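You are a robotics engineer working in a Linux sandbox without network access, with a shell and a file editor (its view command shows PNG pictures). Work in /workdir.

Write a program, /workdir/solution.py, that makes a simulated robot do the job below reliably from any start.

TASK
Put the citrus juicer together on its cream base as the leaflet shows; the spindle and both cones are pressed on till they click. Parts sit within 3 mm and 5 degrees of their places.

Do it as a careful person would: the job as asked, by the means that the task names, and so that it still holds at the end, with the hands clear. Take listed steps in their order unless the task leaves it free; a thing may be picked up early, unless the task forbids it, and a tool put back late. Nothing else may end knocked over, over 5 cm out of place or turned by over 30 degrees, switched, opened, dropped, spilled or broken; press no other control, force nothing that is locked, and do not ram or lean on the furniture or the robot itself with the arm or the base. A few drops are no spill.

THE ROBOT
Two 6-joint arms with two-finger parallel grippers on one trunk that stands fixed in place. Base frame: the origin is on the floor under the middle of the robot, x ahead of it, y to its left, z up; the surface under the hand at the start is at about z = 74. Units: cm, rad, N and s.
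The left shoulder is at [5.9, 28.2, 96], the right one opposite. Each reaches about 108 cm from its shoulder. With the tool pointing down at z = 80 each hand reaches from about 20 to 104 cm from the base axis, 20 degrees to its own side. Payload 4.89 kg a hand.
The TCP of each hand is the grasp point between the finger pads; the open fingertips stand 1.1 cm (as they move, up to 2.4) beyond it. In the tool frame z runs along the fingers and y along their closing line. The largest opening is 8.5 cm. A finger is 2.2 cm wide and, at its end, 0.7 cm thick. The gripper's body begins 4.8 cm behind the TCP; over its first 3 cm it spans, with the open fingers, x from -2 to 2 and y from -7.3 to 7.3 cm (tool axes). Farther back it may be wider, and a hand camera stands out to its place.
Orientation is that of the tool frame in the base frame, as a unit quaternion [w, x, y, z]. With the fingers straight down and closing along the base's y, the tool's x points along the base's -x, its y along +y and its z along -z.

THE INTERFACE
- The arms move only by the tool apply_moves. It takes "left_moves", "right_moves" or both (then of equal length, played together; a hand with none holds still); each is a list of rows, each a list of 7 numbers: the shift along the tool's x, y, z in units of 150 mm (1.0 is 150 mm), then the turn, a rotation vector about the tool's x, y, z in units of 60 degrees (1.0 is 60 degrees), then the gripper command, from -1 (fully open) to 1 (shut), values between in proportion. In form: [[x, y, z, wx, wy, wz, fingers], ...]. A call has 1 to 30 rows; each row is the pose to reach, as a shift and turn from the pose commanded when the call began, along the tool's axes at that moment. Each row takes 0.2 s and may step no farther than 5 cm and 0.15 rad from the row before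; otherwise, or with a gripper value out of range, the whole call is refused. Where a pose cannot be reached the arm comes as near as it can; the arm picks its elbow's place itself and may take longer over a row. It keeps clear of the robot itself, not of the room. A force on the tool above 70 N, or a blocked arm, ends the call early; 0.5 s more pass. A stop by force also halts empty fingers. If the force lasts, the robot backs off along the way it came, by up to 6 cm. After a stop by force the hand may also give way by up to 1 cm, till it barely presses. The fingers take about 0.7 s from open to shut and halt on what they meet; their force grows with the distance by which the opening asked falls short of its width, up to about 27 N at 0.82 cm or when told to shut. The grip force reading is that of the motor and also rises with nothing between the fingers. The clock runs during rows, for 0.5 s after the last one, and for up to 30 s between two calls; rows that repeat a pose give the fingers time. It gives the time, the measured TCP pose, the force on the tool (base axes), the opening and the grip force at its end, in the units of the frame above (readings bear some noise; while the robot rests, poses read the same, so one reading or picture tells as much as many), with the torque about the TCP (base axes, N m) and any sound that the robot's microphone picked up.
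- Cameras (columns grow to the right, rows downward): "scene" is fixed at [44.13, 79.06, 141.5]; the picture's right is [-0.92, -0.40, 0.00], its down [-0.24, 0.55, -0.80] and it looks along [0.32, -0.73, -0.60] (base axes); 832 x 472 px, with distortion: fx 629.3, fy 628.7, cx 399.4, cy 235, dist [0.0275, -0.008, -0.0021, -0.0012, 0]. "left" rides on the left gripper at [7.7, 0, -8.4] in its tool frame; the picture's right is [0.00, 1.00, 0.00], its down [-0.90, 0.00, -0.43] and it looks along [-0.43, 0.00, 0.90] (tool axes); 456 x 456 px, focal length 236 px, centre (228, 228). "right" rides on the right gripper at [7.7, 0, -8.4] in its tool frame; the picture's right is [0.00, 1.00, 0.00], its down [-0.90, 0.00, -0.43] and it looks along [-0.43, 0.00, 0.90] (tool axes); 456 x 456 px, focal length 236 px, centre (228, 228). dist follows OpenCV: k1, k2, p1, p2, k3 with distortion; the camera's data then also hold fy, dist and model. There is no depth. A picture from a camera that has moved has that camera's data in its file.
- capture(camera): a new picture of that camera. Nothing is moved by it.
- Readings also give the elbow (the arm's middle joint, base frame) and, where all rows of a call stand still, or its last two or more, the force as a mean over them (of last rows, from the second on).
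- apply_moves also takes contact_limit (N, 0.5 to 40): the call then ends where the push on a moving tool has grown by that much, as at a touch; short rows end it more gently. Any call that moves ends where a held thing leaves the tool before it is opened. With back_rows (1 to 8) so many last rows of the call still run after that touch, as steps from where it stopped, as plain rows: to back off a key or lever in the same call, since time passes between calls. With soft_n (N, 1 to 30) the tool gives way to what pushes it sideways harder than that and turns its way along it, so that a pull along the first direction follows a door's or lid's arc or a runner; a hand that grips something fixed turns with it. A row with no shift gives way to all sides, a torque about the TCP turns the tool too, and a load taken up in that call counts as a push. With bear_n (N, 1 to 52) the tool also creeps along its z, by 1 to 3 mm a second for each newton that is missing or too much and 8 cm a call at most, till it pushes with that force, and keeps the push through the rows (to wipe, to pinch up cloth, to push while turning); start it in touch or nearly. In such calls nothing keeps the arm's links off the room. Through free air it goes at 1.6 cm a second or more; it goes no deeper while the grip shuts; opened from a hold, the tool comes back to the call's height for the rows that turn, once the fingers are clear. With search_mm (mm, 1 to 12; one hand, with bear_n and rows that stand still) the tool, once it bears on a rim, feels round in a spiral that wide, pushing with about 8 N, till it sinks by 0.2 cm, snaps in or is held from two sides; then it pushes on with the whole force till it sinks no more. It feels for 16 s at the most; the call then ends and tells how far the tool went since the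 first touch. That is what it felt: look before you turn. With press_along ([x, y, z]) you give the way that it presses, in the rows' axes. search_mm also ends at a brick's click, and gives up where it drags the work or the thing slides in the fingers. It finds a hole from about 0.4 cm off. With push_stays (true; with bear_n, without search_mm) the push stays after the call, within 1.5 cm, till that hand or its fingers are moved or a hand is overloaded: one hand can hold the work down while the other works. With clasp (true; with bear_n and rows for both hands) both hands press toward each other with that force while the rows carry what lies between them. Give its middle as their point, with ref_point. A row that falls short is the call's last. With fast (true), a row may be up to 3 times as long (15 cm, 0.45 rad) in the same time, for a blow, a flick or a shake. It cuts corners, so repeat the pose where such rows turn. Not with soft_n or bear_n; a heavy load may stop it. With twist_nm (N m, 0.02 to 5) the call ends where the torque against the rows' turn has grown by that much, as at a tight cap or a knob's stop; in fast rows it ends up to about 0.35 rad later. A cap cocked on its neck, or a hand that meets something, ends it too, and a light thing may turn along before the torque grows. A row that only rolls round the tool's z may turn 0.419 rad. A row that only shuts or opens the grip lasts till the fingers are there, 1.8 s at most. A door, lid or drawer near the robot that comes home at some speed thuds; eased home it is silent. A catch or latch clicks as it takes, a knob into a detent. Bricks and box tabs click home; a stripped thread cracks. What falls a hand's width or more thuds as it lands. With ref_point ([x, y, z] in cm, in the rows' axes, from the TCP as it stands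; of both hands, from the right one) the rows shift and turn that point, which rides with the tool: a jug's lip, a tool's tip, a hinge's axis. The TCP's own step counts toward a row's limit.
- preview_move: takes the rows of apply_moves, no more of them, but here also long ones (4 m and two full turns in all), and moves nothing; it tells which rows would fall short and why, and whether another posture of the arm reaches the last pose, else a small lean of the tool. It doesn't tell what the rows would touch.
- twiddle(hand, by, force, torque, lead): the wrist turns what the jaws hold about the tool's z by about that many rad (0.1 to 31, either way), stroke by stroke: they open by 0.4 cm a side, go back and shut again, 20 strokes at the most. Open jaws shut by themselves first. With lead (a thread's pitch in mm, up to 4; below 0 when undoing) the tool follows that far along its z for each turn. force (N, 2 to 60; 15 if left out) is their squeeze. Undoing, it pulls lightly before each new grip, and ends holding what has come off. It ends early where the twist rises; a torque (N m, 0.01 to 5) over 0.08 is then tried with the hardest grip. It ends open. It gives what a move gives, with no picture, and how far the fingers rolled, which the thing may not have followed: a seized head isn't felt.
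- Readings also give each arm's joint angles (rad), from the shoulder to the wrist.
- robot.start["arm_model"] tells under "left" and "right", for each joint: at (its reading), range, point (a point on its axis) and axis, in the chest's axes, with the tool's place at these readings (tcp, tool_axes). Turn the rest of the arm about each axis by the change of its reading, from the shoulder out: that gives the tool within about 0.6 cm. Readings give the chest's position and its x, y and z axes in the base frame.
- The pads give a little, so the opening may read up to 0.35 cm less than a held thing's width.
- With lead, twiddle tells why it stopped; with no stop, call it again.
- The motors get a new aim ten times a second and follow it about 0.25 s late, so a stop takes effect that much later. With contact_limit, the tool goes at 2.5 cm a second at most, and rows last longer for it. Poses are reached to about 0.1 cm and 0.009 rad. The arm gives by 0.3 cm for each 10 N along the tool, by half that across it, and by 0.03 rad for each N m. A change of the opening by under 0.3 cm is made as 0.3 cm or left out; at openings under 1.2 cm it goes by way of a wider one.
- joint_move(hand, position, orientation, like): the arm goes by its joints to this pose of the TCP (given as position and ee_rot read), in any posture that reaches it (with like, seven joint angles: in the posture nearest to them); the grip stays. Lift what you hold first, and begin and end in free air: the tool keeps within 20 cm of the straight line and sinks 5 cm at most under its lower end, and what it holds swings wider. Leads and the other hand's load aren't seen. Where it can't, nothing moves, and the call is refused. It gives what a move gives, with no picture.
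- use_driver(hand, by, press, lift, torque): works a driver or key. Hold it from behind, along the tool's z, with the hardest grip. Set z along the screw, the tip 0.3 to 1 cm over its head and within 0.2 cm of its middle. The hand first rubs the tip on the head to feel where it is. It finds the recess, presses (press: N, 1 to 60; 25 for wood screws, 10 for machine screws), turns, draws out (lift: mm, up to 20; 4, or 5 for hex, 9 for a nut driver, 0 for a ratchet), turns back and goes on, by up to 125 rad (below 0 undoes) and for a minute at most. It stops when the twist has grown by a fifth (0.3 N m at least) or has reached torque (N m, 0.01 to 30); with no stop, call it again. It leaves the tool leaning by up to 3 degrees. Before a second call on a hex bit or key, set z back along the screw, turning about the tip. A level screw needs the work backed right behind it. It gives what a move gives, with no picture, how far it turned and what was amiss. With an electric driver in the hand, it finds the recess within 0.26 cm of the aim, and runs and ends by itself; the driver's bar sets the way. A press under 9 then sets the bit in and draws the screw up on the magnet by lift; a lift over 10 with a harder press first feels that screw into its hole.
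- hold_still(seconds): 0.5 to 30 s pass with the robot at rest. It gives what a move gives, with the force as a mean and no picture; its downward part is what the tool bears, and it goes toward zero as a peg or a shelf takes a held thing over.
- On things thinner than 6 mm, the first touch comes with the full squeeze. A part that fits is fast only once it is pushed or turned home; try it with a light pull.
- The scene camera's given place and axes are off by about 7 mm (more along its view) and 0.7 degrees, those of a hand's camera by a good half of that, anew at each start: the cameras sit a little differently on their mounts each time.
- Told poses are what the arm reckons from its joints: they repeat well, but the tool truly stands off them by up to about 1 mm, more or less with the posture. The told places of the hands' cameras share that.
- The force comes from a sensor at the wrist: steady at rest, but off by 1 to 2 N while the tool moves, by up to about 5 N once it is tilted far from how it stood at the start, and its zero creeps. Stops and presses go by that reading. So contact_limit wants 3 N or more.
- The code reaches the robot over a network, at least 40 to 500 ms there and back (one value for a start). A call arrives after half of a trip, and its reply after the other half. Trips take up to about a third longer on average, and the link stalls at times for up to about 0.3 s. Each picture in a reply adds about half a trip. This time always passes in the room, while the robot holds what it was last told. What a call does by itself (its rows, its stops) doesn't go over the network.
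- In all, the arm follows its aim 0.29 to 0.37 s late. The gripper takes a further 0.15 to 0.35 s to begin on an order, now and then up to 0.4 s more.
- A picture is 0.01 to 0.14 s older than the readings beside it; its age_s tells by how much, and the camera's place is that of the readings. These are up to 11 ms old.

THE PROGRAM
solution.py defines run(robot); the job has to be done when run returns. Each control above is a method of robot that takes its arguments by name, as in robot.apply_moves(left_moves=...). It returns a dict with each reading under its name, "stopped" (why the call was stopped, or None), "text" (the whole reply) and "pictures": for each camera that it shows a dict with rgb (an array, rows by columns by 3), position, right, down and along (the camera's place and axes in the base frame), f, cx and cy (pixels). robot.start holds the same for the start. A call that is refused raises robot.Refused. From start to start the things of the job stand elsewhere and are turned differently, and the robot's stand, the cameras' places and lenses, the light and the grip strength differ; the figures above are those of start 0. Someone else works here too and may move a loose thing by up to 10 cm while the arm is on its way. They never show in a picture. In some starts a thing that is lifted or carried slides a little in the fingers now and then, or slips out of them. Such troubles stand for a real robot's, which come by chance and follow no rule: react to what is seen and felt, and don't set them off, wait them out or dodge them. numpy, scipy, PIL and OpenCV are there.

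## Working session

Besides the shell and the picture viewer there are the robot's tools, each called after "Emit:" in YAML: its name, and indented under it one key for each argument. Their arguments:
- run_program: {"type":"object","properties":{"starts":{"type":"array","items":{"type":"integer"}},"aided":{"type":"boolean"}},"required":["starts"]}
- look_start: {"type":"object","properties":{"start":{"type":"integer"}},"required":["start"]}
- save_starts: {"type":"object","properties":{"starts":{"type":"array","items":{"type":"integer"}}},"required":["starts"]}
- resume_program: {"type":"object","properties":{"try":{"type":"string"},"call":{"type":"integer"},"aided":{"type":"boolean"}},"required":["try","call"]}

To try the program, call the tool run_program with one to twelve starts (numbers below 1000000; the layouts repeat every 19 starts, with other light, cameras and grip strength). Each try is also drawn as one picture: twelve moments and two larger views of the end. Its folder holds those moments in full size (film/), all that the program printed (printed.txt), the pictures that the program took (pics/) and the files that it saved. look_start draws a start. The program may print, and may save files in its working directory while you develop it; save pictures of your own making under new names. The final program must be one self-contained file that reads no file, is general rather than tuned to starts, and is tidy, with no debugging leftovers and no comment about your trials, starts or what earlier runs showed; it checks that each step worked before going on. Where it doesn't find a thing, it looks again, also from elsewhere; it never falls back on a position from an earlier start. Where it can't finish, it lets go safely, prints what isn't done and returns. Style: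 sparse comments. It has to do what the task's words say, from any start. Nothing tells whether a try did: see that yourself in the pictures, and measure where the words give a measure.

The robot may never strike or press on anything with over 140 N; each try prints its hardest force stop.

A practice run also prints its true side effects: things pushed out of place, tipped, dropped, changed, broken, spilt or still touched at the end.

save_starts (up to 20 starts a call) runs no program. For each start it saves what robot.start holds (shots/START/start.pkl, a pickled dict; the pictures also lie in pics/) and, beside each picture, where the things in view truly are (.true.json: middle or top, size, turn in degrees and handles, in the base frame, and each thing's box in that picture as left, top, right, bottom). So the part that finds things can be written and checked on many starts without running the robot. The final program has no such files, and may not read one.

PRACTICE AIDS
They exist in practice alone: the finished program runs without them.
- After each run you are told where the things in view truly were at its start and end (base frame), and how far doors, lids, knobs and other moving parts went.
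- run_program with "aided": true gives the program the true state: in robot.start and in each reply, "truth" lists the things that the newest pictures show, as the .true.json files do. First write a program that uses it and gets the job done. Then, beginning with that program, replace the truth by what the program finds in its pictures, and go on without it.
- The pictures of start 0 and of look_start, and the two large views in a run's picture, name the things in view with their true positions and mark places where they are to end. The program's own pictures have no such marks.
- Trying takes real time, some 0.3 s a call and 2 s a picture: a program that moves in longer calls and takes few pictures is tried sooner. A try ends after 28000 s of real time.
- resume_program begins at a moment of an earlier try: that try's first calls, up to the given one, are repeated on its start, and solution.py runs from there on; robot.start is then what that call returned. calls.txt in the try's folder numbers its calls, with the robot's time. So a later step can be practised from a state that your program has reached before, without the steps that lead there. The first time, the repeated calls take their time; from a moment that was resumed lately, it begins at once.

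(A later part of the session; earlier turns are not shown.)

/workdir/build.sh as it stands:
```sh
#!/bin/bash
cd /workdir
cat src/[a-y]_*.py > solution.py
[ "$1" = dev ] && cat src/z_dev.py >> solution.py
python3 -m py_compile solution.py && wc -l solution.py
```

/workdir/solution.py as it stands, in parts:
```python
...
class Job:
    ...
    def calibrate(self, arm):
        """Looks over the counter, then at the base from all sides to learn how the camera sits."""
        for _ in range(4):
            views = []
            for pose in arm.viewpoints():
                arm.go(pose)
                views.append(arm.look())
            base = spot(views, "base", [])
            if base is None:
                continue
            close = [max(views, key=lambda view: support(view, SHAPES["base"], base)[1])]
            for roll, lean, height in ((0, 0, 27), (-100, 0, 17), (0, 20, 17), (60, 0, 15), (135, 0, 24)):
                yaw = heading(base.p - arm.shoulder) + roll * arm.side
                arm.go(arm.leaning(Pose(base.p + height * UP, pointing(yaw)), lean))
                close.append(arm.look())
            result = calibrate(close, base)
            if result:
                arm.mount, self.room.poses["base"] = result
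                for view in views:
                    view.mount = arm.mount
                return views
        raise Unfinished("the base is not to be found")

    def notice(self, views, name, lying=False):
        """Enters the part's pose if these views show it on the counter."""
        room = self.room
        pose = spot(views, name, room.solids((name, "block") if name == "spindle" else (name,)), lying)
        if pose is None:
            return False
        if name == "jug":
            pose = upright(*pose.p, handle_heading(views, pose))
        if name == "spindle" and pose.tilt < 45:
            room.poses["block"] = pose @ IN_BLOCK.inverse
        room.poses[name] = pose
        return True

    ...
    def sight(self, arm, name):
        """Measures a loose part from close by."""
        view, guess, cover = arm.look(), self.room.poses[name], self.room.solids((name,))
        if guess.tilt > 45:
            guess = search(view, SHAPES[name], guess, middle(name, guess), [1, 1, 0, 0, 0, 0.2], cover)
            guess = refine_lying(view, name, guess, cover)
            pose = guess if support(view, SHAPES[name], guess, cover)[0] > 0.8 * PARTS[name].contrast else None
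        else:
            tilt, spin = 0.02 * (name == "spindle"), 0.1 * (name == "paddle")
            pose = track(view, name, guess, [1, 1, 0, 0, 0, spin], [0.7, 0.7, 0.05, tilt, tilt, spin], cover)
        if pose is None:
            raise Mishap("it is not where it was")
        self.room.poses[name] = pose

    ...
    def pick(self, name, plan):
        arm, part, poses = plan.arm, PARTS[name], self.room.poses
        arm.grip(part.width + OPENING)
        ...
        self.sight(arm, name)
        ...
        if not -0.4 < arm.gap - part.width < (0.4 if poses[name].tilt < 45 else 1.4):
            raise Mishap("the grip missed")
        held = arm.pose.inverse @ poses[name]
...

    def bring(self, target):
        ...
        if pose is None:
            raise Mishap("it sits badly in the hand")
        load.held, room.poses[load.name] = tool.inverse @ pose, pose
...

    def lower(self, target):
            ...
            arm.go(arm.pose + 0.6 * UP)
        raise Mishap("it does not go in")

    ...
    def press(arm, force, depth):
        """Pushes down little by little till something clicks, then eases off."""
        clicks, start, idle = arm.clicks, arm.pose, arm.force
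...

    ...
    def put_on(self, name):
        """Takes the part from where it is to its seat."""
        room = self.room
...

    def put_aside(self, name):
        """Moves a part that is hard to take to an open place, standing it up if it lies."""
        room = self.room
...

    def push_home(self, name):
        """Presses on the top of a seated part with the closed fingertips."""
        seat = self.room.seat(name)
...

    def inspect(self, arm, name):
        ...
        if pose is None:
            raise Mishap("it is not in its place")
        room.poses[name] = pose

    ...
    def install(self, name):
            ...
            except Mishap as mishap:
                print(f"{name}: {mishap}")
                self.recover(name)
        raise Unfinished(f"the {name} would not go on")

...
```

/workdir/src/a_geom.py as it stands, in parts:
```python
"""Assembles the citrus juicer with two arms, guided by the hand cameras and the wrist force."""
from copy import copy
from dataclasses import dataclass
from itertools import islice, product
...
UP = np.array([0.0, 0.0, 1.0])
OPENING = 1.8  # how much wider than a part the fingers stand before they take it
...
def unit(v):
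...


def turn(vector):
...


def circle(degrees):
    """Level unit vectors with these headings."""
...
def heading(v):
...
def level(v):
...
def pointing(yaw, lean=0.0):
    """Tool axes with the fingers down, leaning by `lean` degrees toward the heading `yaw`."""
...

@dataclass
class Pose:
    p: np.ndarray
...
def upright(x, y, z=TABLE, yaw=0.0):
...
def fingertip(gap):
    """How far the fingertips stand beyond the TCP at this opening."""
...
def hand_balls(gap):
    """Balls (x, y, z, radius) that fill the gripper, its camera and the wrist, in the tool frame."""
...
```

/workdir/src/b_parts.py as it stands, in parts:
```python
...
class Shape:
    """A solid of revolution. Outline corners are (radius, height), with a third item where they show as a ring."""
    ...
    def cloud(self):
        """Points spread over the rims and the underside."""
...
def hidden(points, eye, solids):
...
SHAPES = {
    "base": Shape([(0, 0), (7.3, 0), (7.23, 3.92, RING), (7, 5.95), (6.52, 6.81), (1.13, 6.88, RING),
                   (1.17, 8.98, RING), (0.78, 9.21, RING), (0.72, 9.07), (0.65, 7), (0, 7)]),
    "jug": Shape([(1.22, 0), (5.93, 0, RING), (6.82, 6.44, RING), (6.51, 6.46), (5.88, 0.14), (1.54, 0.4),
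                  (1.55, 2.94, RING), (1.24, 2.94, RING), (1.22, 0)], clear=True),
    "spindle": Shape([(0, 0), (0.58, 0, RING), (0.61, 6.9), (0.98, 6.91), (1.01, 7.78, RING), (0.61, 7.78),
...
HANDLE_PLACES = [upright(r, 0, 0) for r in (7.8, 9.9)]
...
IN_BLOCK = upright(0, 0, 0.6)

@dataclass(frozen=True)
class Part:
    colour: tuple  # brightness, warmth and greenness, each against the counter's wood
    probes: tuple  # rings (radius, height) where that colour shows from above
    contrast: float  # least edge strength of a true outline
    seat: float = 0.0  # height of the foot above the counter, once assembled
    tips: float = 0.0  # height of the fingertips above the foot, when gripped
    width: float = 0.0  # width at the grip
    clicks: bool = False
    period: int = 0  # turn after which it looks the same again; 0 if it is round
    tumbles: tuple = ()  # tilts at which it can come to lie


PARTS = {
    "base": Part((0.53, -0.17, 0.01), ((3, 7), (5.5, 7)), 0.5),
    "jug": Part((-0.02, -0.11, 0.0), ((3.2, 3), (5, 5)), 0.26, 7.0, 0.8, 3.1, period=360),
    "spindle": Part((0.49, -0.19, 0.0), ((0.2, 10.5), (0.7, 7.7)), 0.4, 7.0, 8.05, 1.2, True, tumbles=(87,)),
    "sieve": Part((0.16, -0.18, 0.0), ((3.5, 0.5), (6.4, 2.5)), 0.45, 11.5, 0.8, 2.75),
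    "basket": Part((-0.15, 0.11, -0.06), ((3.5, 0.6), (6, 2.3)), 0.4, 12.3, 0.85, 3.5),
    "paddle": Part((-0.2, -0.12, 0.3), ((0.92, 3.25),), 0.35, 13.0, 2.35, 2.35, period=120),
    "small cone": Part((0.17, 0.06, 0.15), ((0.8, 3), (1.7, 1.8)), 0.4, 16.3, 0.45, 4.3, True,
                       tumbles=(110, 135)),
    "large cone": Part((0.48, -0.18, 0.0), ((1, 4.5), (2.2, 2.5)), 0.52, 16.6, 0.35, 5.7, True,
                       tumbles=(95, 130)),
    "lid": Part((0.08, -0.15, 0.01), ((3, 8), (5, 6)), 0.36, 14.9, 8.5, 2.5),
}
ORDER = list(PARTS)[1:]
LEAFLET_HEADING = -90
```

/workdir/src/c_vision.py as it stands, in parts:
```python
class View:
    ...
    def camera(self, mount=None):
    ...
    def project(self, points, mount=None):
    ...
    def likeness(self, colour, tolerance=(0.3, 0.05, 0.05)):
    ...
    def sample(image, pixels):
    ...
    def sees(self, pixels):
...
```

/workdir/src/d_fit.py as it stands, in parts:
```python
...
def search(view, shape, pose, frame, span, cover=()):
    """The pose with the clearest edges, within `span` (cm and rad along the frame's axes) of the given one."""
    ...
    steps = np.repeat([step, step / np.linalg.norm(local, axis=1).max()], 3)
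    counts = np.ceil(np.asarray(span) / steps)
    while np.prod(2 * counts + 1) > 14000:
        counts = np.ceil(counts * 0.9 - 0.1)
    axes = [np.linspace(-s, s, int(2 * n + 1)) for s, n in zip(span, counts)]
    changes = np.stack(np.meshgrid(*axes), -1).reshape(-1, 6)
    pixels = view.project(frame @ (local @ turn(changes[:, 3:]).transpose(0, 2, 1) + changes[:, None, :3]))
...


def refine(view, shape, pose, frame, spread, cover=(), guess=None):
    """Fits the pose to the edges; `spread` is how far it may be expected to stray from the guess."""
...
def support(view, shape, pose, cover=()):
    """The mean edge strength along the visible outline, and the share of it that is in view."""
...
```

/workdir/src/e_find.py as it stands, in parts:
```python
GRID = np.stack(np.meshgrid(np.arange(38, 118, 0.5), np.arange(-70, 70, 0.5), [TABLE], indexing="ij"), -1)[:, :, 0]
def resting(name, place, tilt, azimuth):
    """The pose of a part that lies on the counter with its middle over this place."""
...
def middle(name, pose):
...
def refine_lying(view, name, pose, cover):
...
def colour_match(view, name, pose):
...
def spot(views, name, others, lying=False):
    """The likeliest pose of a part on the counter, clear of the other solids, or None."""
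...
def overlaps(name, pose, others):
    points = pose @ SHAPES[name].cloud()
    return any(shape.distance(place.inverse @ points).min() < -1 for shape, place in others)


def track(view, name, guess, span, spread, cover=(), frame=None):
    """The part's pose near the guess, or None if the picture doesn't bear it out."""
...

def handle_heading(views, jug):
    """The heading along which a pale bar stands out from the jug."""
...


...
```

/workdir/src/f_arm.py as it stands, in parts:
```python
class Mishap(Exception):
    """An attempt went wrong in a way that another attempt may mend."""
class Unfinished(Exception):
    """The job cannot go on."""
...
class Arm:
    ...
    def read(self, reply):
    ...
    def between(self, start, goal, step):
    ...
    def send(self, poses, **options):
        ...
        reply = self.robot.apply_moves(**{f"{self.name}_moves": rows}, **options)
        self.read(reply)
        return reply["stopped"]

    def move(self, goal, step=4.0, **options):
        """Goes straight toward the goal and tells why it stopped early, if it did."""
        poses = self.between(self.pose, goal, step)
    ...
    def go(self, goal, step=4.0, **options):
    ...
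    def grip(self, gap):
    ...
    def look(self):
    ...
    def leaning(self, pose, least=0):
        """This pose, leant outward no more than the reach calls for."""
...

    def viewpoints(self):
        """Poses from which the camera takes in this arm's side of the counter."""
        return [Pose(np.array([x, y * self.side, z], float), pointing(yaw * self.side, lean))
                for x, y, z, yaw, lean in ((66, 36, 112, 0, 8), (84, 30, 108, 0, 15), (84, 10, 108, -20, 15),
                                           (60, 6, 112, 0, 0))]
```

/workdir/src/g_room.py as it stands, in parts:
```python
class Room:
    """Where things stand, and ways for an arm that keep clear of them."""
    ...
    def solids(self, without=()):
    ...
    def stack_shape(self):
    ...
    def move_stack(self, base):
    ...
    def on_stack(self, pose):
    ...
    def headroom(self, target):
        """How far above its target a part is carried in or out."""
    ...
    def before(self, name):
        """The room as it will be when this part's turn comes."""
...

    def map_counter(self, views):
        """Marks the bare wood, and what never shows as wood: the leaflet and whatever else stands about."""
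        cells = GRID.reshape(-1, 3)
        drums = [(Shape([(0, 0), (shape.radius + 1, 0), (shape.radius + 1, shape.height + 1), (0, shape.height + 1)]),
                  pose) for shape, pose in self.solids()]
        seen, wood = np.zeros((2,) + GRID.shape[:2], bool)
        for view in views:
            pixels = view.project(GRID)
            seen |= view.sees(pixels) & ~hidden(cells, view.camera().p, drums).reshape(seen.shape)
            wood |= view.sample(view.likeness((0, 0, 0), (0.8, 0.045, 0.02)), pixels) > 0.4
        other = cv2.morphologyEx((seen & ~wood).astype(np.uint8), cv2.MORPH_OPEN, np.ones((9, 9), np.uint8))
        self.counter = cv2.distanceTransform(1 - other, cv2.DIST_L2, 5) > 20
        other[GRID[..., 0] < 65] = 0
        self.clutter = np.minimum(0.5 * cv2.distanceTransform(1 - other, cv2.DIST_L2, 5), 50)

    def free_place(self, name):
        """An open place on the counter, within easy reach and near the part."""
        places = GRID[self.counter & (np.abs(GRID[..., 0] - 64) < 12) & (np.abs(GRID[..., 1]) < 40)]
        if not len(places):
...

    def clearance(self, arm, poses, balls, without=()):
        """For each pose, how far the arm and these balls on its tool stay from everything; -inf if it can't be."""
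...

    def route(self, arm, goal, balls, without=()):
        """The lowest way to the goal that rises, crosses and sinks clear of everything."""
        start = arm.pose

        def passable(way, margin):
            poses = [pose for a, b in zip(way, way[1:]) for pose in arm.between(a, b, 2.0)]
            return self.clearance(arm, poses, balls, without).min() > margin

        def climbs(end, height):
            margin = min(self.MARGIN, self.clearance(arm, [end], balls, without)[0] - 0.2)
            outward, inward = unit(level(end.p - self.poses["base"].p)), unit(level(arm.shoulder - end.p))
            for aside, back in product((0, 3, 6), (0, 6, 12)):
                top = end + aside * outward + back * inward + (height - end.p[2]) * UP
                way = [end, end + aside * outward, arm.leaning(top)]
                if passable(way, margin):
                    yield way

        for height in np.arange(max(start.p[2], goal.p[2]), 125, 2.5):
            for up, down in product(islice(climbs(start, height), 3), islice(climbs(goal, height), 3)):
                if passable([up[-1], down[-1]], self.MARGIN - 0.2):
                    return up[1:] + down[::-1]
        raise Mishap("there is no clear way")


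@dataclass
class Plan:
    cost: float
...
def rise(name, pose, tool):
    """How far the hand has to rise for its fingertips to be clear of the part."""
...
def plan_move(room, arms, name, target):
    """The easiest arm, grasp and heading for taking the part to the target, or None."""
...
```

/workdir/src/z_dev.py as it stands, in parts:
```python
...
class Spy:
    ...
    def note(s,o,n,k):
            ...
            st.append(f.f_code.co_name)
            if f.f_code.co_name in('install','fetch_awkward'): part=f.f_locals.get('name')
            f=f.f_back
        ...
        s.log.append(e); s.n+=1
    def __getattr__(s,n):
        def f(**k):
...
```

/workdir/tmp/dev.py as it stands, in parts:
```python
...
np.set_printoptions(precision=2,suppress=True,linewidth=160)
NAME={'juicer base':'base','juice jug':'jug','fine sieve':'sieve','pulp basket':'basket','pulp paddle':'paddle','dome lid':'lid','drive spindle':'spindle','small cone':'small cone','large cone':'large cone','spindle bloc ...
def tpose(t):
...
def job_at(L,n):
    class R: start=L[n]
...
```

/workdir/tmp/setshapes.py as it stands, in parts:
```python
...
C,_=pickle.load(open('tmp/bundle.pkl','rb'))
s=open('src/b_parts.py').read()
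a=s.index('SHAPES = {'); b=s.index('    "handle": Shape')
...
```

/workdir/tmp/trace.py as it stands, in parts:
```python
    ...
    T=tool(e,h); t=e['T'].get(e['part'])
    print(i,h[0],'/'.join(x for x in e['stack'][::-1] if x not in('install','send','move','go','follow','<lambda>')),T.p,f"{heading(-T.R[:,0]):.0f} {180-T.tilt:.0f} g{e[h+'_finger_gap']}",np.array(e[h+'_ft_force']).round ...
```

```bash
cd /workdir && python3 - <<'E'
import re
def sub(p,a,b):
    s=open(p).read(); assert s.count(a)==1,(p,a,s.count(a)); open(p,'w').write(s.replace(a,b))
sub('src/e_find.py',"""    points = pose @ SHAPES[name].cloud()
    return any(""","""    points = pose @ np.vstack([SHAPES[name].cloud(), SHAPES[name].height / 2 * UP])
    return any(""")
sub('src/e_find.py','''def handle_heading(''','''def spot_on_top(view, name, seat, cover):
    """The pose of a part that lies on the stack, seated or askew, or None."""
    shape, spin = SHAPES[name], float(name == "paddle")
    poses = [search(view, shape, seat, seat, [0.4, 0.4, 0.5, 0, 0, spin * np.pi / 3], cover)]
    for tilt, azimuth in [(0, 0), *product((8, 16, 24), range(0, 360, 45))]:
        pose = Pose(seat.p + 2 * UP, turn(np.radians(tilt) * circle(azimuth)) @ poses[0].R)
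        poses.append(search(view, shape, pose, upright(*pose.p), [2, 2, 2, 0, 0, 0], cover))
    poses.sort(key=lambda pose: -support(view, shape, pose, cover)[0])
    poses = [refine(view, shape, pose, pose, [0.5, 0.5, 0.5, 0.1, 0.1, 0.2 * spin], cover) for pose in poses[:4]]
    pose = max(poses, key=lambda pose: support(view, shape, pose, cover)[0])
    found = support(view, shape, pose, cover)[0] > PARTS[name].contrast and colour_match(view, name, pose) > 0.2
    return pose if found else None


def handle_heading(''')
sub('src/f_arm.py','''        self.read(reply)
        return reply["stopped"]
''','''        self.read(reply)
        if "left the tool" in (reply["stopped"] or ""):
            raise Mishap("it slipped out of the hand")
        return reply["stopped"]
''')
s=open('src/g_room.py').read()
a=s.index('    def map_counter'); b=s.index('    def free_place')
s=s[:a]+'''    def map_counter(self, views):
        """Marks the bare wood, and the leaflet and whatever else stands along the back."""
        cells = GRID.reshape(-1, 3)
        drums = [(Shape([(0, 0), (shape.radius + 1, 0), (shape.radius + 1, shape.height + 1), (0, shape.height + 1)]),
                  pose) for shape, pose in self.solids()]
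        votes = np.zeros(GRID.shape[:2])
        for view in views:
            pixels = view.project(GRID)
            seen = view.sees(pixels) & ~hidden(cells, view.camera().p, drums).reshape(votes.shape)
            wood = view.sample(view.likeness((0, 0, 0), (0.8, 0.045, 0.02)), pixels) > 0.4
            votes += seen * np.where(wood, -1.5, 1)
        other = cv2.morphologyEx((votes > 0).astype(np.uint8), cv2.MORPH_OPEN, np.ones((7, 7), np.uint8))
        self.counter = cv2.distanceTransform(1 - other, cv2.DIST_L2, 5) > 20
        _, labels = cv2.connectedComponents(other * (GRID[..., 0] > 70))
        back = (labels > 0) & np.isin(labels, labels[GRID[..., 0] > 112])
        self.clutter = np.minimum(0.5 * cv2.distanceTransform((~back).astype(np.uint8), cv2.DIST_L2, 5), 50)

'''+s[b:]
a=s.index('    def route'); b=s.index('@dataclass\nclass Plan')
s=s[:a]+'''    def route(self, arm, goal, balls, without=()):
        """The lowest way to the goal that rises, crosses and sinks clear of everything."""
        lifts = [arm.pose + height * UP for height in range(16)]
        start = lifts[np.argmax(self.clearance(arm, lifts, balls, without) > 0.3)]

        def passable(way, margin):
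            poses = [pose for a, b in zip(way, way[1:]) for pose in arm.between(a, b, 2.0)]
            return self.clearance(arm, poses, balls, without).min() > margin

        def climbs(end, height):
            free = self.clearance(arm, [end], balls, without)[0]
            outward, inward = unit(level(end.p - self.poses["base"].p)), unit(level(arm.shoulder - end.p))
            for aside, back in product((0, 3, 6), (0, 6, 12)) if free > 0 else [(0, 0)]:
                top = end + aside * outward + back * inward + (height - end.p[2]) * UP
                way = [end, end + aside * outward, arm.leaning(top)]
                if passable(way, min(self.MARGIN, free - 0.2)):
                    yield way

        for height in np.arange(max(start.p[2], goal.p[2]), 125, 2.5):
            for up, down in product(islice(climbs(start, height), 3), islice(climbs(goal, height), 3)):
                if passable([up[-1], down[-1]], self.MARGIN - 0.2):
                    return up + down[::-1]
        raise Mishap("there is no clear way")


'''+s[b:]
open('src/g_room.py','w').write(s)

s=open('src/b_parts.py').read()
a=s.index('@dataclass(frozen=True)'); b=s.index('ORDER = ')
s=s[:a]+'''@dataclass(frozen=True)
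class Part:
    colour: tuple  # brightness, warmth and greenness, each against the counter's wood
    probes: tuple  # rings (radius, height) where that colour shows from above
    contrast: float  # least edge strength of a true outline
    seat: float = 0.0  # height of the foot above the counter, once assembled
    leeway: float = 0.0  # if it comes to rest farther above its seat than this, it has caught on a rim
    tips: float = 0.0  # height of the fingertips above the foot, when gripped
    width: float = 0.0  # width at the grip
    clicks: bool = False
    period: int = 0  # turn after which it looks the same again; 0 if it is round
    tumbles: tuple = ()  # tilts at which it can come to lie


PARTS = {
    "base": Part((0.53, -0.17, 0.01), ((3, 7), (5.5, 7)), 0.5),
    "jug": Part((-0.02, -0.11, 0.0), ((3.2, 3), (5, 5)), 0.26, 7.0, 1.0, 0.8, 3.1, period=360),
    "spindle": Part((0.49, -0.19, 0.0), ((0.2, 10.5), (0.7, 7.7)), 0.4, 7.0, 1.1, 8.05, 1.2, True, tumbles=(87,)),
    "sieve": Part((0.16, -0.18, 0.0), ((3.5, 0.5), (6.4, 2.5)), 0.45, 11.5, 0.8, 0.8, 2.75),
    "basket": Part((-0.15, 0.11, -0.06), ((3.5, 0.6), (6, 2.3)), 0.4, 12.3, 0.7, 0.85, 3.5),
    "paddle": Part((-0.2, -0.12, 0.3), ((0.92, 3.25),), 0.35, 13.0, 0.8, 2.35, 2.35, period=120),
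    "small cone": Part((0.17, 0.06, 0.15), ((0.8, 3), (1.7, 1.8)), 0.4, 16.3, 0.8, 0.45, 4.3, True,
                       tumbles=(110, 135)),
    "large cone": Part((0.48, -0.18, 0.0), ((1, 4.5), (2.2, 2.5)), 0.52, 16.6, 0.7, 0.35, 5.7, True,
                       tumbles=(95, 130)),
    "lid": Part((0.08, -0.15, 0.01), ((3, 8), (5, 6)), 0.36, 14.9, 0.45, 8.5, 2.5),
}
'''+s[b:]
open('src/b_parts.py','w').write(s)
sub('src/a_geom.py',"from copy import copy\n","from contextlib import suppress\nfrom copy import copy\n")
E
cat > src/h_job.py <<'E'


FEELERS = np.vstack([np.zeros(3), 0.11 * circle(np.arange(0, 360, 60)), 0.24 * circle(np.arange(15, 360, 30))])


@dataclass
class Load:
    name: str
    arm: Arm
    held: Pose  # the part in the tool's frame
    origin: Pose  # where it was taken from


class Job:
    def __init__(self, robot):
        self.arms = [Arm(robot, "left"), Arm(robot, "right")]
        self.room = Room()
        self.load = None
        self.clicked = set()

    # Moving about

    def nearest_arms(self, place):
        return sorted(self.arms, key=lambda arm: np.linalg.norm(arm.shoulder - place))

    def travel(self, arm, goal):
        for other in self.arms:
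            if other is not arm and np.linalg.norm(other.pose.p - other.rest.p) > 2:
                self.follow(other, other.rest)
        self.follow(arm, goal)

    def follow(self, arm, goal):
        balls, without, step = hand_balls(arm.gap), (), 4.0
        if self.load and self.load.arm is arm:
            name = self.load.name
            points = SHAPES[name].cloud()
            if name == "jug":
                points = np.vstack([points] + [place @ SHAPES["handle"].cloud() for place in HANDLE_PLACES])
            balls = np.vstack([balls, np.pad(self.load.held @ points, ((0, 0), (0, 1)))])
            without, step = (name,), 2.5
        for pose in self.room.route(arm, goal, balls, without):
            if len(arm.between(arm.pose, pose, 0.3)) > 1:
                arm.go(pose, step)

    # Finding things

    def survey(self):
        self.arms[1].go(self.arms[1].rest)
        views = []
        for arm in self.arms:
            views += self.calibrate(arm)
            arm.go(arm.pose + (104 - arm.pose.p[2]) * UP + 8 * unit(level(arm.shoulder - arm.pose.p)))
            arm.go(arm.rest)
        for name in sorted(ORDER, key=lambda name: -PARTS[name].contrast):
            self.notice(views, name)
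        self.room.map_counter(views)
        for name in ORDER:
            if name not in self.room.poses:
                self.find(name, self.room.poses["base"].p)

    def calibrate(self, arm):
        """Looks over the counter, then at the base from all sides to learn how the camera sits."""
        for _ in range(4):
            views = []
            for pose in arm.viewpoints():
                arm.go(pose)
                views.append(arm.look())
            base = spot(views, "base", [])
            if base is None:
                continue
            close = [max(views, key=lambda view: support(view, SHAPES["base"], base)[1])]
            for roll, lean, height in ((0, 0, 27), (-100, 0, 17), (0, 20, 17), (60, 0, 15), (135, 0, 24)):
                yaw = heading(base.p - arm.shoulder) + roll * arm.side
                arm.go(arm.leaning(Pose(base.p + height * UP, pointing(yaw)), lean))
                close.append(arm.look())
            result = calibrate(close, base)
            if result:
                arm.mount, self.room.poses["base"] = result
                for view in views:
                    view.mount = arm.mount
                return views
        raise Unfinished("the base is not to be found")

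    def notice(self, views, name, lying=False):
        """Enters the part's pose if these views show it on the counter."""
        room = self.room
        pose = spot(views, name, room.solids((name, "block") if name == "spindle" else (name,)), lying)
        if pose is None:
            return False
        if name == "jug":
            pose = upright(*pose.p, handle_heading(views, pose))
        if name == "spindle" and pose.tilt < 45:
            room.poses["block"] = pose @ IN_BLOCK.inverse
        room.poses[name] = pose
        return True

    def find(self, name, near):
        """Searches the counter for a part, beginning near this place."""
        for arm in self.nearest_arms(near):
            views = []
            for pose in sorted(arm.viewpoints(), key=lambda pose: np.linalg.norm(pose.p + [4, 0, 0] - near)):
                self.travel(arm, pose)
                views.append(arm.look())
                if len(views) > 1 and self.notice(views[-2:], name, lying=True):
                    return
        raise Mishap("it is not to be seen")

    def find_on_stack(self, name):
        """Looks at the stack afresh, and enters the part's pose if it lies on top."""
        room = self.room
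        arm = self.nearest_arms(room.poses["base"].p)[0]
        for height, spread in ((36, 11), (max(PARTS[name].seat + SHAPES[name].height, 17) + 8, 1)):
            place = room.poses["base"].p + height * UP
            self.travel(arm, arm.leaning(Pose(place, pointing(heading(place - arm.shoulder)))))
            arm.grip(8.5)
            view = arm.look()
            self.sight_stack(view, spread, 0.2)
        pose = spot_on_top(view, name, room.seat(name), room.solids())
        if pose is not None:
            room.poses[name] = pose
        return pose is not None

    def sight(self, arm, name):
        """Measures a loose part from close by."""
        view, guess, cover = arm.look(), self.room.poses[name], self.room.solids((name,))
        spin = 0.1 * (name == "paddle")
        if self.room.on_stack(guess):
            pose = track(view, name, guess, [0.5, 0.5, 0.5, 0, 0, spin], [0.3, 0.3, 0.3, 0.05, 0.05, spin], cover)
        elif guess.tilt > 45:
            guess = search(view, SHAPES[name], guess, middle(name, guess), [1, 1, 0, 0, 0, 0.2], cover)
            guess = refine_lying(view, name, guess, cover)
            pose = guess if support(view, SHAPES[name], guess, cover)[0] > 0.8 * PARTS[name].contrast else None
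        else:
            tilt = 0.02 * (name == "spindle")
            pose = track(view, name, guess, [1, 1, 0, 0, 0, spin], [0.7, 0.7, 0.05, tilt, tilt, spin], cover)
        if pose is None:
            raise Mishap("it is not where it was")
        self.room.poses[name] = pose

    def sight_stack(self, view, spread, contrast=0.28):
        room = self.room
        shape, base, cover = room.stack_shape(), room.poses["base"], room.solids(room.stack)
        pose = search(view, shape, base, base, [spread, spread, 0, 0, 0, 0], cover)
        pose = refine(view, shape, pose, base, [spread, spread, 0, 0, 0, 0], cover, base)
        if support(view, shape, pose, cover)[0] < contrast:
            raise Mishap("the base is not where it was")
        room.move_stack(pose)

    def inspect(self, arm, name):
        """Measures how a part sits once the hand has let go of it."""
        room = self.room
        guess, spin = room.poses[name], 0.1 * (name == "paddle")
        pose = track(arm.look(), name, guess, [0.2, 0.2, 0.5, 0, 0, spin], [0.1, 0.1, 0.4, 0.03, 0.03, spin],
                     room.solids((name,)))
        if pose is None:
            raise Mishap("it is not in its place")
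        room.poses[name] = pose

    def seated(self, name):
        pose = self.room.poses[name]
        return np.abs(pose.p - self.room.seat(name).p).max() < 0.35 and pose.tilt < 4

    # Handling

    def pick(self, name, plan):
        arm, part, poses = plan.arm, PARTS[name], self.room.poses
        arm.grip(part.width + OPENING)
        clear = rise(name, poses[name], poses[name] @ plan.grasp) * UP
        self.travel(arm, poses[name] @ plan.grasp + clear + 3 * UP)
        self.sight(arm, name)
        arm.go(poses[name] @ plan.grasp + clear)
        self.sight(arm, name)
        arm.go(poses[name] @ plan.grasp + clear)
        arm.go(poses[name] @ plan.grasp, 0.5, contact_limit=5)
        self.sight(arm, name)
        if np.linalg.norm((poses[name] @ plan.grasp).p - arm.pose.p) > 0.15:
            arm.go(poses[name] @ plan.grasp, 0.3, contact_limit=5)
        arm.grip(0)
        if not -0.4 < arm.gap - part.width < (0.4 if poses[name].tilt < 45 else 1.4):
            raise Mishap("the grip missed")
        held = arm.pose.inverse @ poses[name]
        self.load = Load(name, arm, held + [0, -(held @ (part.tips * UP))[1], 0], poses[name])
        arm.go(arm.pose + self.room.headroom(poses[name]) * UP, 1.0)

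    def bring(self, target):
        """Carries the load over the target and measures how it has slid or swung in the hand."""
        load, room = self.load, self.room
        self.travel(load.arm, target @ load.held.inverse + (room.headroom(target) + 0.5) * UP)
        view, tool = load.arm.look(), load.arm.pose
        pads = upright(*tool @ ((fingertip(load.arm.gap) - 0.8) * UP), heading(tool.R[:, 1]) - 90)
        pose = track(view, load.name, tool @ load.held - 0.6 * UP, [0.4, 0, 1.2, 0, 0.1, 0],
                     [0.15, 0.05, 1.0, 0.005, 0.02, 0.03 * (load.name == "paddle")], frame=pads)
        if pose is None:
            raise Mishap("it sits badly in the hand")
        load.held, room.poses[load.name] = tool.inverse @ pose, pose
        return view

    def lower(self, target):
        """Feels the load down, trying round about where it catches, and tells whether it reached the target."""
        arm, part, goal = self.load.arm, PARTS[self.load.name], target @ self.load.held.inverse
        idle = arm.force
        for offset in FEELERS:
            arm.go(goal + offset + (arm.pose.p[2] - goal.p[2]) * UP)
            if not arm.move(goal + offset - 1.2 * UP, 0.25, contact_limit=4) or arm.gap < 0.6 * part.width:
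                raise Mishap("it came to rest on nothing")
            if arm.pose.p[2] - goal.p[2] < part.leeway:
                return True
            push = level(arm.force - idle)
            if np.linalg.norm(push) > 1.5:
                goal += 0.08 * unit(push)
            arm.go(arm.pose + 0.6 * UP)
        return False

    @staticmethod
    def press(arm, force, depth):
        """Pushes down little by little till something clicks, then eases off."""
        clicks, start, idle = arm.clicks, arm.pose, arm.force
        while arm.clicks == clicks and (arm.force - idle)[2] < force and start.p[2] - arm.pose.p[2] < depth:
            if arm.move(arm.pose - 0.15 * UP):
                break
        arm.move(arm.pose + 0.03 * max((arm.force - idle)[2], 0) * UP)
        return arm.clicks > clicks

    def release(self, target):
        load, self.load = self.load, None
        self.room.poses[load.name] = target
        load.arm.grip(load.arm.gap + 1.5)
        load.arm.go(load.arm.pose + (rise(load.name, target, load.arm.pose) + 1) * UP, 1.5)

    def set_down(self, target):
        """Lowers the load till something bears it, and lets go."""
        arm = self.load.arm
        if not self.lower(target):
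            arm.move(arm.pose - 2 * UP, 0.25, contact_limit=4)
        self.release(target)

    def put_on(self, name):
        """Takes the part from where it is to its seat."""
        room, part = self.room, PARTS[name]
        plan = plan_move(room, self.arms, name, room.seat(name))
        if plan is None:
            return self.put_aside(name)
        arm, yaw = plan.arm, heading(plan.target.R[:, 0])
        if not room.on_stack(room.poses[name]):
            self.travel(arm, plan.target @ plan.grasp + max(room.headroom(plan.target) + 2 - part.tips, 3) * UP)
            self.sight_stack(arm.look(), 1.0)
        self.pick(name, plan)
        self.sight_stack(self.bring(room.seat(name, yaw)), 0.3 if SHAPES[name].radius < 5 else 0.03)
        if not self.lower(room.seat(name, yaw)):
            raise Mishap("it does not go in")
        if part.clicks and self.press(arm, 24, 1.0):
            self.clicked.add(name)
        self.release(room.seat(name, yaw))
        self.inspect(arm, name)

    def put_aside(self, name):
        """Moves a part that is hard to take to an open place, standing it up if it lies."""
        room = self.room
        place, lying = room.free_place(name), room.poses[name].tilt
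        tilts = [0] if lying < 45 else [lying] if name == "spindle" else [20, 35, lying]
        plans = (plan_move(room, self.arms, name, resting(name, place, tilt, 0)) for tilt in tilts)
        plan = next(filter(None, plans), None)
        if plan is None:
            raise Mishap("it cannot be taken from where it is")
        self.pick(name, plan)
        self.bring(plan.target)
        self.set_down(plan.target)
        if plan.target.tilt > 5:
            self.find(name, room.poses.pop(name).p)

    def push_home(self, name):
        """Presses on the top of a seated part with the closed fingertips."""
        seat = self.room.seat(name)
        arm, top = self.nearest_arms(seat.p)[0], seat.p + SHAPES[name].height * UP
        axes = arm.leaning(Pose(top + 7 * UP, pointing(heading(top - arm.shoulder)))).R
        touch = Pose(top - fingertip(0) * axes[:, 2], axes)
        self.travel(arm, touch + 3.5 * UP)
        self.sight_stack(arm.look(), 0.5)
        arm.grip(0.1)
        touch += self.room.seat(name).p - seat.p
        arm.go(touch + 1.5 * UP)
        arm.move(touch - 0.6 * UP, 0.2, contact_limit=4)
        if self.press(arm, 40, 1.0):
            self.clicked.add(name)
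        arm.go(touch + 3.5 * UP)
        arm.grip(6)
        self.inspect(arm, name)

    def free_hands(self):
        """Puts back what is still held, and opens the fingers."""
        load = self.load
        if load and load.arm.gap > 0.6 * PARTS[load.name].width:
            self.follow(load.arm, load.origin @ load.held.inverse + (self.room.headroom(load.origin) + 1.5) * UP)
            self.set_down(load.origin)
        elif load:
            self.room.poses[load.name] = load.arm.pose @ load.held
        self.load = None
        for arm in self.arms:
            if arm.command > 0.9:
                arm.grip(arm.gap + 1.5)
                arm.move(arm.pose + 4 * UP, 1.5)

    def recover(self, name):
        self.free_hands()
        last = self.room.poses.pop(name, self.room.poses["base"])
        if not self.find_on_stack(name):
            self.find(name, last.p)

    # The job

    def persist(self, name, step):
        """Repeats a step on a part till it reports the end, sorting things out after each mishap."""
        upset = False
        for _ in range(14):
            try:
                if upset:
                    self.recover(name)
                upset = False
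                if step(name):
                    return
            except Mishap as mishap:
                print(f"{name}: {mishap}")
                upset = True
        raise Unfinished(f"the {name} would not go on")

    def make_handy(self, name):
        """Brings a part forward if the growing stack would bar the way to it."""
        plan = plan_move(self.room.before(name), self.arms, name, self.room.seat(name))
        if plan and plan.cost < 30:
            return True
        self.put_aside(name)
        return False

    def install(self, name):
        room = self.room
        if name in self.clicked or (self.seated(name) and not PARTS[name].clicks):
            pose = room.seat(name) if name in self.clicked else room.poses[name]
            room.poses[name] = upright(*pose.p[:2], room.seat(name).p[2], heading(pose.R[:, 0]))
            room.stack.append(name)
        elif self.seated(name):
            self.push_home(name)
        else:
            self.put_on(name)
        return name in room.stack

    def finish(self):
        with suppress(Mishap):
            self.free_hands()
        for arm in self.arms:
            with suppress(Mishap):
                self.follow(arm, arm.rest)


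def run(robot):
    job = Job(robot)
    try:
        job.survey()
        for name in ("small cone", "large cone"):
            job.persist(name, job.make_handy)
        for name in ORDER:
            job.persist(name, job.install)
    except (Unfinished, Mishap, robot.Refused) as trouble:
        print(f"Stopped: {trouble}. Not put on: {', '.join(name for name in ORDER if name not in job.room.stack)}.")
    job.finish()
E
sed -i "s/in('install','fetch_awkward')/=='persist'/; s/    def __getattr__(s,n):/    @property\n    def Refused(s): return s.r.Refused\n    def __getattr__(s,n):/" src/z_dev.py
sed -i "s/not in('install','send'/not in('persist','install','send'/" tmp/trace.py
python3 - <<'E'
exec(open('/workdir/tmp/dev.py').read())
import time
for r in ('012_start3','012_start0'):
  L=load(r)
  for i,e in enumerate(L[:-1]):
    if e['call']=='capture' and e['stack'][1] in('put_on','inspect'):
        j=job_at(L,i+1); room=j.room; v=view(e); nm=e['part']
        room.stack=list(e['seated']); room.poses.pop(nm); t=time.time()
        c=PARTS[nm].contrast; object.__setattr__(PARTS[nm],'contrast',0); cm=colour_match; colour_match=lambda *a:1
        p=spot_on_top(v,nm,room.seat(nm),room.solids()); colour_match=cm; object.__setattr__(PARTS[nm],'contrast',c)
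        print(r[-6:],i,nm,e['stack'][1],np.array(support(v,SHAPES[nm],p,room.solids())),c,round(colour_match(v,nm,p),2),p.p-room.seat(nm).p,round(p.tilt),round(time.time()-t,1))
E
```

```text
Still running in the background as job /tmp/bash_jobs.1000/a13894963363 (pid 2881).
```

```bash
cat /tmp/bash_jobs.1000/a13894963363/stdout /tmp/bash_jobs.1000/a13894963363/stderr; top -bn1 | head -12
```

```text
top - 15:56:06 up  1:33,  0 users,  load average: 1.02, 0.93, 0.69
Tasks: 83 total, 2 running, 81 sleep, 0 d-sleep, 0 stopped, 0 zombie
%Cpu(s): 50.0 us,  0.0 sy,  0.0 ni, 50.0 id,  0.0 wa,  0.0 hi,  0.0 si,  0.0 st 
MiB Mem :   3984.7 total,   3577.2 free,    448.9 used,    165.4 buff/cache     
MiB Swap:      0.0 total,      0.0 free,      0.0 used.   3535.9 avail Mem 

  PID USER      PR  NI    VIRT    RES    SHR S  %CPU  %MEM     TIME+ COMMAND
 2887 agent     20   0  689416 188572  55328 R  99.1   4.6   9:51.32 python3.13
    1 root      10 -10   65708  13552   9996 S   0.0   0.3   0:21.64 process_a+
    2 root      20   0       0      0      0 S   0.0   0.0   0:00.00 kthreadd
    3 root      20   0       0      0      0 S   0.0   0.0   0:00.00 pool_work+
    4 root       0 -20       0      0      0 I   0.0   0.0   0:00.00 kworker/R+
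```

```bash
cat /tmp/bash_jobs.1000/a13894963363/stdout /tmp/bash_jobs.1000/a13894963363/stderr; kill -- -$(cat /tmp/bash_jobs.1000/a13894963363/pid); cd /workdir; timeout 200 python3 -u - <<'E'
exec(open('/workdir/tmp/dev.py').read())
import time,cProfile,pstats
L=load('012_start3'); i=156; e=L[i]
j=job_at(L,i+1); room=j.room; v=view(e); nm=e['part']; room.poses.pop(nm)
seat=room.seat(nm)
t=time.time(); cProfile.run("p=search(v,SHAPES[nm],seat,seat,[2,2,2,0,0,0],room.solids())",'tmp/prof'); print(time.time()-t)
pstats.Stats('tmp/prof').sort_stats('tottime').print_stats(6)
t=time.time(); p=search(v,SHAPES[nm],seat,seat,[.4,.4,.5,0,0,0],room.solids()); print(time.time()-t)
E
```

```text
0.2707054615020752
Fri Dec 25 16:01:20 2026    tmp/prof

         1445 function calls (1434 primitive calls) in 0.270 seconds

   Ordered by: internal time
   List reduced from 108 to 6 due to restriction <6>

   ncalls  tottime  percall  cumtime  percall filename:lineno(function)
        1    0.085    0.085    0.269    0.269 src/d_fit.py:27(search)
    53/42    0.078    0.001    0.078    0.002 src/a_geom.py:54(__matmul__)
        3    0.046    0.015    0.067    0.022 src/c_vision.py:28(project)
        1    0.033    0.033    0.043    0.043 src/c_vision.py:58(edge_strength)
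        2    0.014    0.007    0.014    0.007 {remap}
       67    0.004    0.000    0.004    0.000 {method 'reduce' of 'numpy.ufunc' objects}


0.01451873779296875
```

```bash
cd /workdir; python3 - <<'E'
def sub(p,a,b):
    s=open(p).read(); assert s.count(a)==1,(p,a,s.count(a)); open(p,'w').write(s.replace(a,b))
sub('src/d_fit.py','''    counts = np.ceil(np.asarray(span) / steps)
    while np.prod(2 * counts + 1) > 14000:
        counts = np.ceil(counts * 0.9 - 0.1)
    axes = [np.linspace(-s, s, int(2 * n + 1)) for s, n in zip(span, counts)]
''','''    while np.prod(2 * np.ceil(span / steps) + 1) > 14000:
        steps *= 1.1
    axes = [np.linspace(-s, s, int(2 * n + 1)) for s, n in zip(span, np.ceil(span / steps))]
''')
E
grep -n "persist\|Refused" src/z_dev.py tmp/trace.py; timeout 500 python3 -u - <<'E'
exec(open('/workdir/tmp/dev.py').read())
import time
for r in ('012_start3','012_start0'):
  L=load(r)
  for i,e in enumerate(L[:-1]):
    if e['call']=='capture' and e['stack'][1] in('put_on','inspect'):
        j=job_at(L,i+1); room=j.room; v=view(e); nm=e['part']
        room.stack=list(e['seated']); room.poses.pop(nm); t=time.time()
        c=PARTS[nm].contrast; object.__setattr__(PARTS[nm],'contrast',0); cm=colour_match; colour_match=lambda *a:1
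        p=spot_on_top(v,nm,room.seat(nm),room.solids()); colour_match=cm; object.__setattr__(PARTS[nm],'contrast',c)
        print(r[-6:],i,nm,e['stack'][1],np.array(support(v,SHAPES[nm],p,room.solids())),c,round(colour_match(v,nm,p),2),p.p-room.seat(nm).p,round(p.tilt),round(time.time()-t,1))
E
```

```text
src/z_dev.py:14:            if f.f_code.co_name =='persist': part=f.f_locals.get('name')
src/z_dev.py:21:    def Refused(s): return s.r.Refused
tmp/trace.py:9:    print(i,h[0],'/'.join(x for x in e['stack'][::-1] if x not in('persist','install','send','move','go','follow','<lambda>')),T.p,f"{heading(-T.R[:,0]):.0f} {180-T.tilt:.0f} g{e[h+'_finger_gap']}",np.array(e[h+'_ft_force']).round(0),t and (tpose(t).p,t['tilt']),*[x[:50] for x in extra(e) if e['call']!='capture'])
start3 82 jug put_on [0.35 0.88] 0.26 0.31 [-0.    1.45  1.64] 8 3.8
start3 102 jug inspect [0.51 0.93] 0.26 0.48 [ 0.01 -0.02 -0.1 ] 0 3.7
start3 105 spindle put_on [0.51 1.  ] 0.4 0.08 [1.45 0.91 0.  ] 24 3.6
start3 133 spindle inspect [0.53 1.  ] 0.4 0.12 [-0.36  1.09  1.45] 16 3.6
start3 135 sieve put_on [0.3  0.88] 0.45 0.47 [-1.09 -0.36  2.55] 16 4.3
start3 156 sieve inspect [0.72 0.8 ] 0.45 0.76 [-0.05 -0.01 -0.12] 0 4.3
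start3 161 basket put_on [0.36 1.  ] 0.4 0.0 [-0.65 -0.33  1.12] 1 3.7
start3 183 basket inspect [0.73 0.86] 0.4 0.48 [0.02 0.08 0.01] 0 3.8
start3 186 paddle put_on [0.55 1.  ] 0.35 0.0 [-0.73  0.36  0.18] 16 3.9
start3 207 paddle inspect [0.75 1.  ] 0.35 0.34 [-0.03  0.04  0.08] 1 4.0
start3 213 small cone put_on [0.36 0.82] 0.4 0.0 [ 1.64 -0.    1.27] 16 3.5
start3 241 small cone inspect [0.68 1.  ] 0.4 0.69 [ 0.02 -0.02 -0.09] 1 3.4
start3 244 large cone put_on [0.4 1. ] 0.52 0.0 [0.   0.18 1.09] 24 2.2
start3 273 large cone inspect [0.88 1.  ] 0.52 0.85 [ 0.02 -0.03 -0.12] 1 2.2
start3 278 lid put_on [0.28 1.  ] 0.36 0.03 [ 0.55 -0.73  0.18] 24 3.2
start3 299 lid inspect [0.57 1.  ] 0.36 0.82 [ 0.12  0.16 -0.03] 0 3.4
start0 55 jug put_on [0.31 0.93] 0.26 0.28 [-1.45  0.18  1.64] 8 3.3
start0 76 jug put_on [0.3  0.84] 0.26 0.3 [-1.45  0.18  1.82] 8 3.5
start0 98 jug put_on [0.3  0.88] 0.26 0.39 [-1.45  0.18  0.91] 8 3.5
start0 118 jug inspect [0.44 0.91] 0.26 0.62 [ 0.02 -0.07  0.08] 0 3.5
start0 121 spindle put_on [0.46 1.  ] 0.4 0.09 [-0.73 -0.73  0.  ] 16 3.5
```

```bash
cd /workdir; python3 - <<'E'
def sub(p,a,b):
    s=open(p).read(); assert s.count(a)==1,(p,a,s.count(a)); open(p,'w').write(s.replace(a,b))
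s=open('src/e_find.py').read()
a=s.index('def spot_on_top'); b=s.index('def handle_heading')
s=s[:a]+'''def spot_on_top(view, name, seat, cover):
    """The pose of a part that lies on the stack, seated or askew, or None."""
    shape, spin = SHAPES[name], float(name == "paddle")
    level_pose = search(view, shape, seat, seat, [0.3, 0.3, 0.5, 0, 0, spin * np.pi / 3], cover)
    poses = []
    for tilt, azimuth in [] if name == "spindle" else [(0, 0), *product((8, 16, 24), range(0, 360, 45))]:
        pose = Pose(seat.p + 2 * UP, turn(np.radians(tilt) * circle(azimuth)) @ level_pose.R)
        poses.append(search(view, shape, pose, upright(*pose.p), [2, 2, 2, 0, 0, 0], cover))
    poses = [level_pose] + sorted(poses, key=lambda pose: -support(view, shape, pose, cover)[0])[:4]
    poses = [refine(view, shape, pose, pose, [0.3, 0.3, 0.4, 0.05, 0.05, 0.2 * spin], cover) for pose in poses]
    strengths = [support(view, shape, pose, cover)[0] * (colour_match(view, name, pose) > 0.15) for pose in poses]
    return poses[np.argmax(strengths)] if max(strengths) > PARTS[name].contrast + 0.1 else None


'''+s[b:]
open('src/e_find.py','w').write(s)
sub('src/f_arm.py','''    def viewpoints(self):
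        """Poses from which the camera takes in this arm's side of the counter."""
        return [Pose(np.array([x, y * self.side, z], float), pointing(yaw * self.side, lean))
                for x, y, z, yaw, lean in ((66, 36, 112, 0, 8), (84, 30, 108, 0, 15), (84, 10, 108, -20, 15),
                                           (60, 6, 112, 0, 0))]
''','''    def viewpoints(self, veer=0):
        """Poses from which the camera takes in this arm's side of the counter; `veer` turns and shifts them."""
        return [Pose(np.array([x - abs(veer) / 10, y * self.side - veer / 5, z]), pointing(yaw * self.side + veer, lean))
                for x, y, z, yaw, lean in ((66, 36, 112, 0, 8), (84, 30, 108, 0, 15), (84, 10, 108, -20, 15),
                                           (60, 6, 112, 0, 0))]
''')
sub('src/h_job.py','''        for _ in range(4):
            views = []
            for pose in arm.viewpoints():
''','''        for veer in (0, 0, *VEERS):
            views = []
            for pose in arm.viewpoints(veer):
''')
sub('src/h_job.py','''FEELERS =''','''VEERS = (0, 35, -35)
FEELERS =''')
s=open('src/h_job.py').read()
a=s.index('    def find(self'); b=s.index('    def sight(self')
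s=s[:a]+'''    def look_from(self, arm, pose):
        self.travel(arm, pose)
        if arm.command > -1:
            arm.grip(8.5)
        return arm.look()

    def find(self, name, near, veer=0):
        """Searches the counter for a part, beginning near this place."""
        for arm in self.nearest_arms(near):
            views = []
            for pose in sorted(arm.viewpoints(veer), key=lambda pose: np.linalg.norm(pose.p + [4, 0, 0] - near)):
                views.append(self.look_from(arm, pose))
                if len(views) > 1 and self.notice(views[-2:], name, lying=True):
                    return True
        return False

    def find_on_stack(self, name, veer):
        """Looks at the stack afresh, and enters the part's pose if it lies on top."""
        room = self.room
        arm = self.nearest_arms(room.poses["base"].p)[0]
        for height, spread in ((36, 11), (max(PARTS[name].seat + SHAPES[name].height, 17) + 8, 1)):
            place = room.poses["base"].p + height * UP
            view = self.look_from(arm, arm.leaning(Pose(place, pointing(heading(place - arm.shoulder) + veer))))
            self.sight_stack(view, spread, 0.2)
        pose = spot_on_top(view, name, room.seat(name), room.solids())
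        if pose is not None:
            room.poses[name] = pose
        return pose is not None

'''+s[b:]
open('src/h_job.py','w').write(s)
sub('src/h_job.py','''            if name not in self.room.poses:
                self.find(name, self.room.poses["base"].p)
''','''            if name not in self.room.poses and not any(self.find(name, self.room.seat(name).p, veer) for veer in VEERS):
                raise Unfinished(f"the {name} is not to be found")
''')
sub('src/h_job.py','''        if not self.find_on_stack(name):
            self.find(name, last.p)
''','''        if not any(self.find_on_stack(name, veer) or self.find(name, last.p, veer) for veer in VEERS):
            raise Unfinished(f"the {name} is not to be found")
''')
sub('src/h_job.py','''            self.find(name, room.poses.pop(name).p)
''','''            self.recover(name)
''')
E
./build.sh dev
```

```text
1253 solution.py
```

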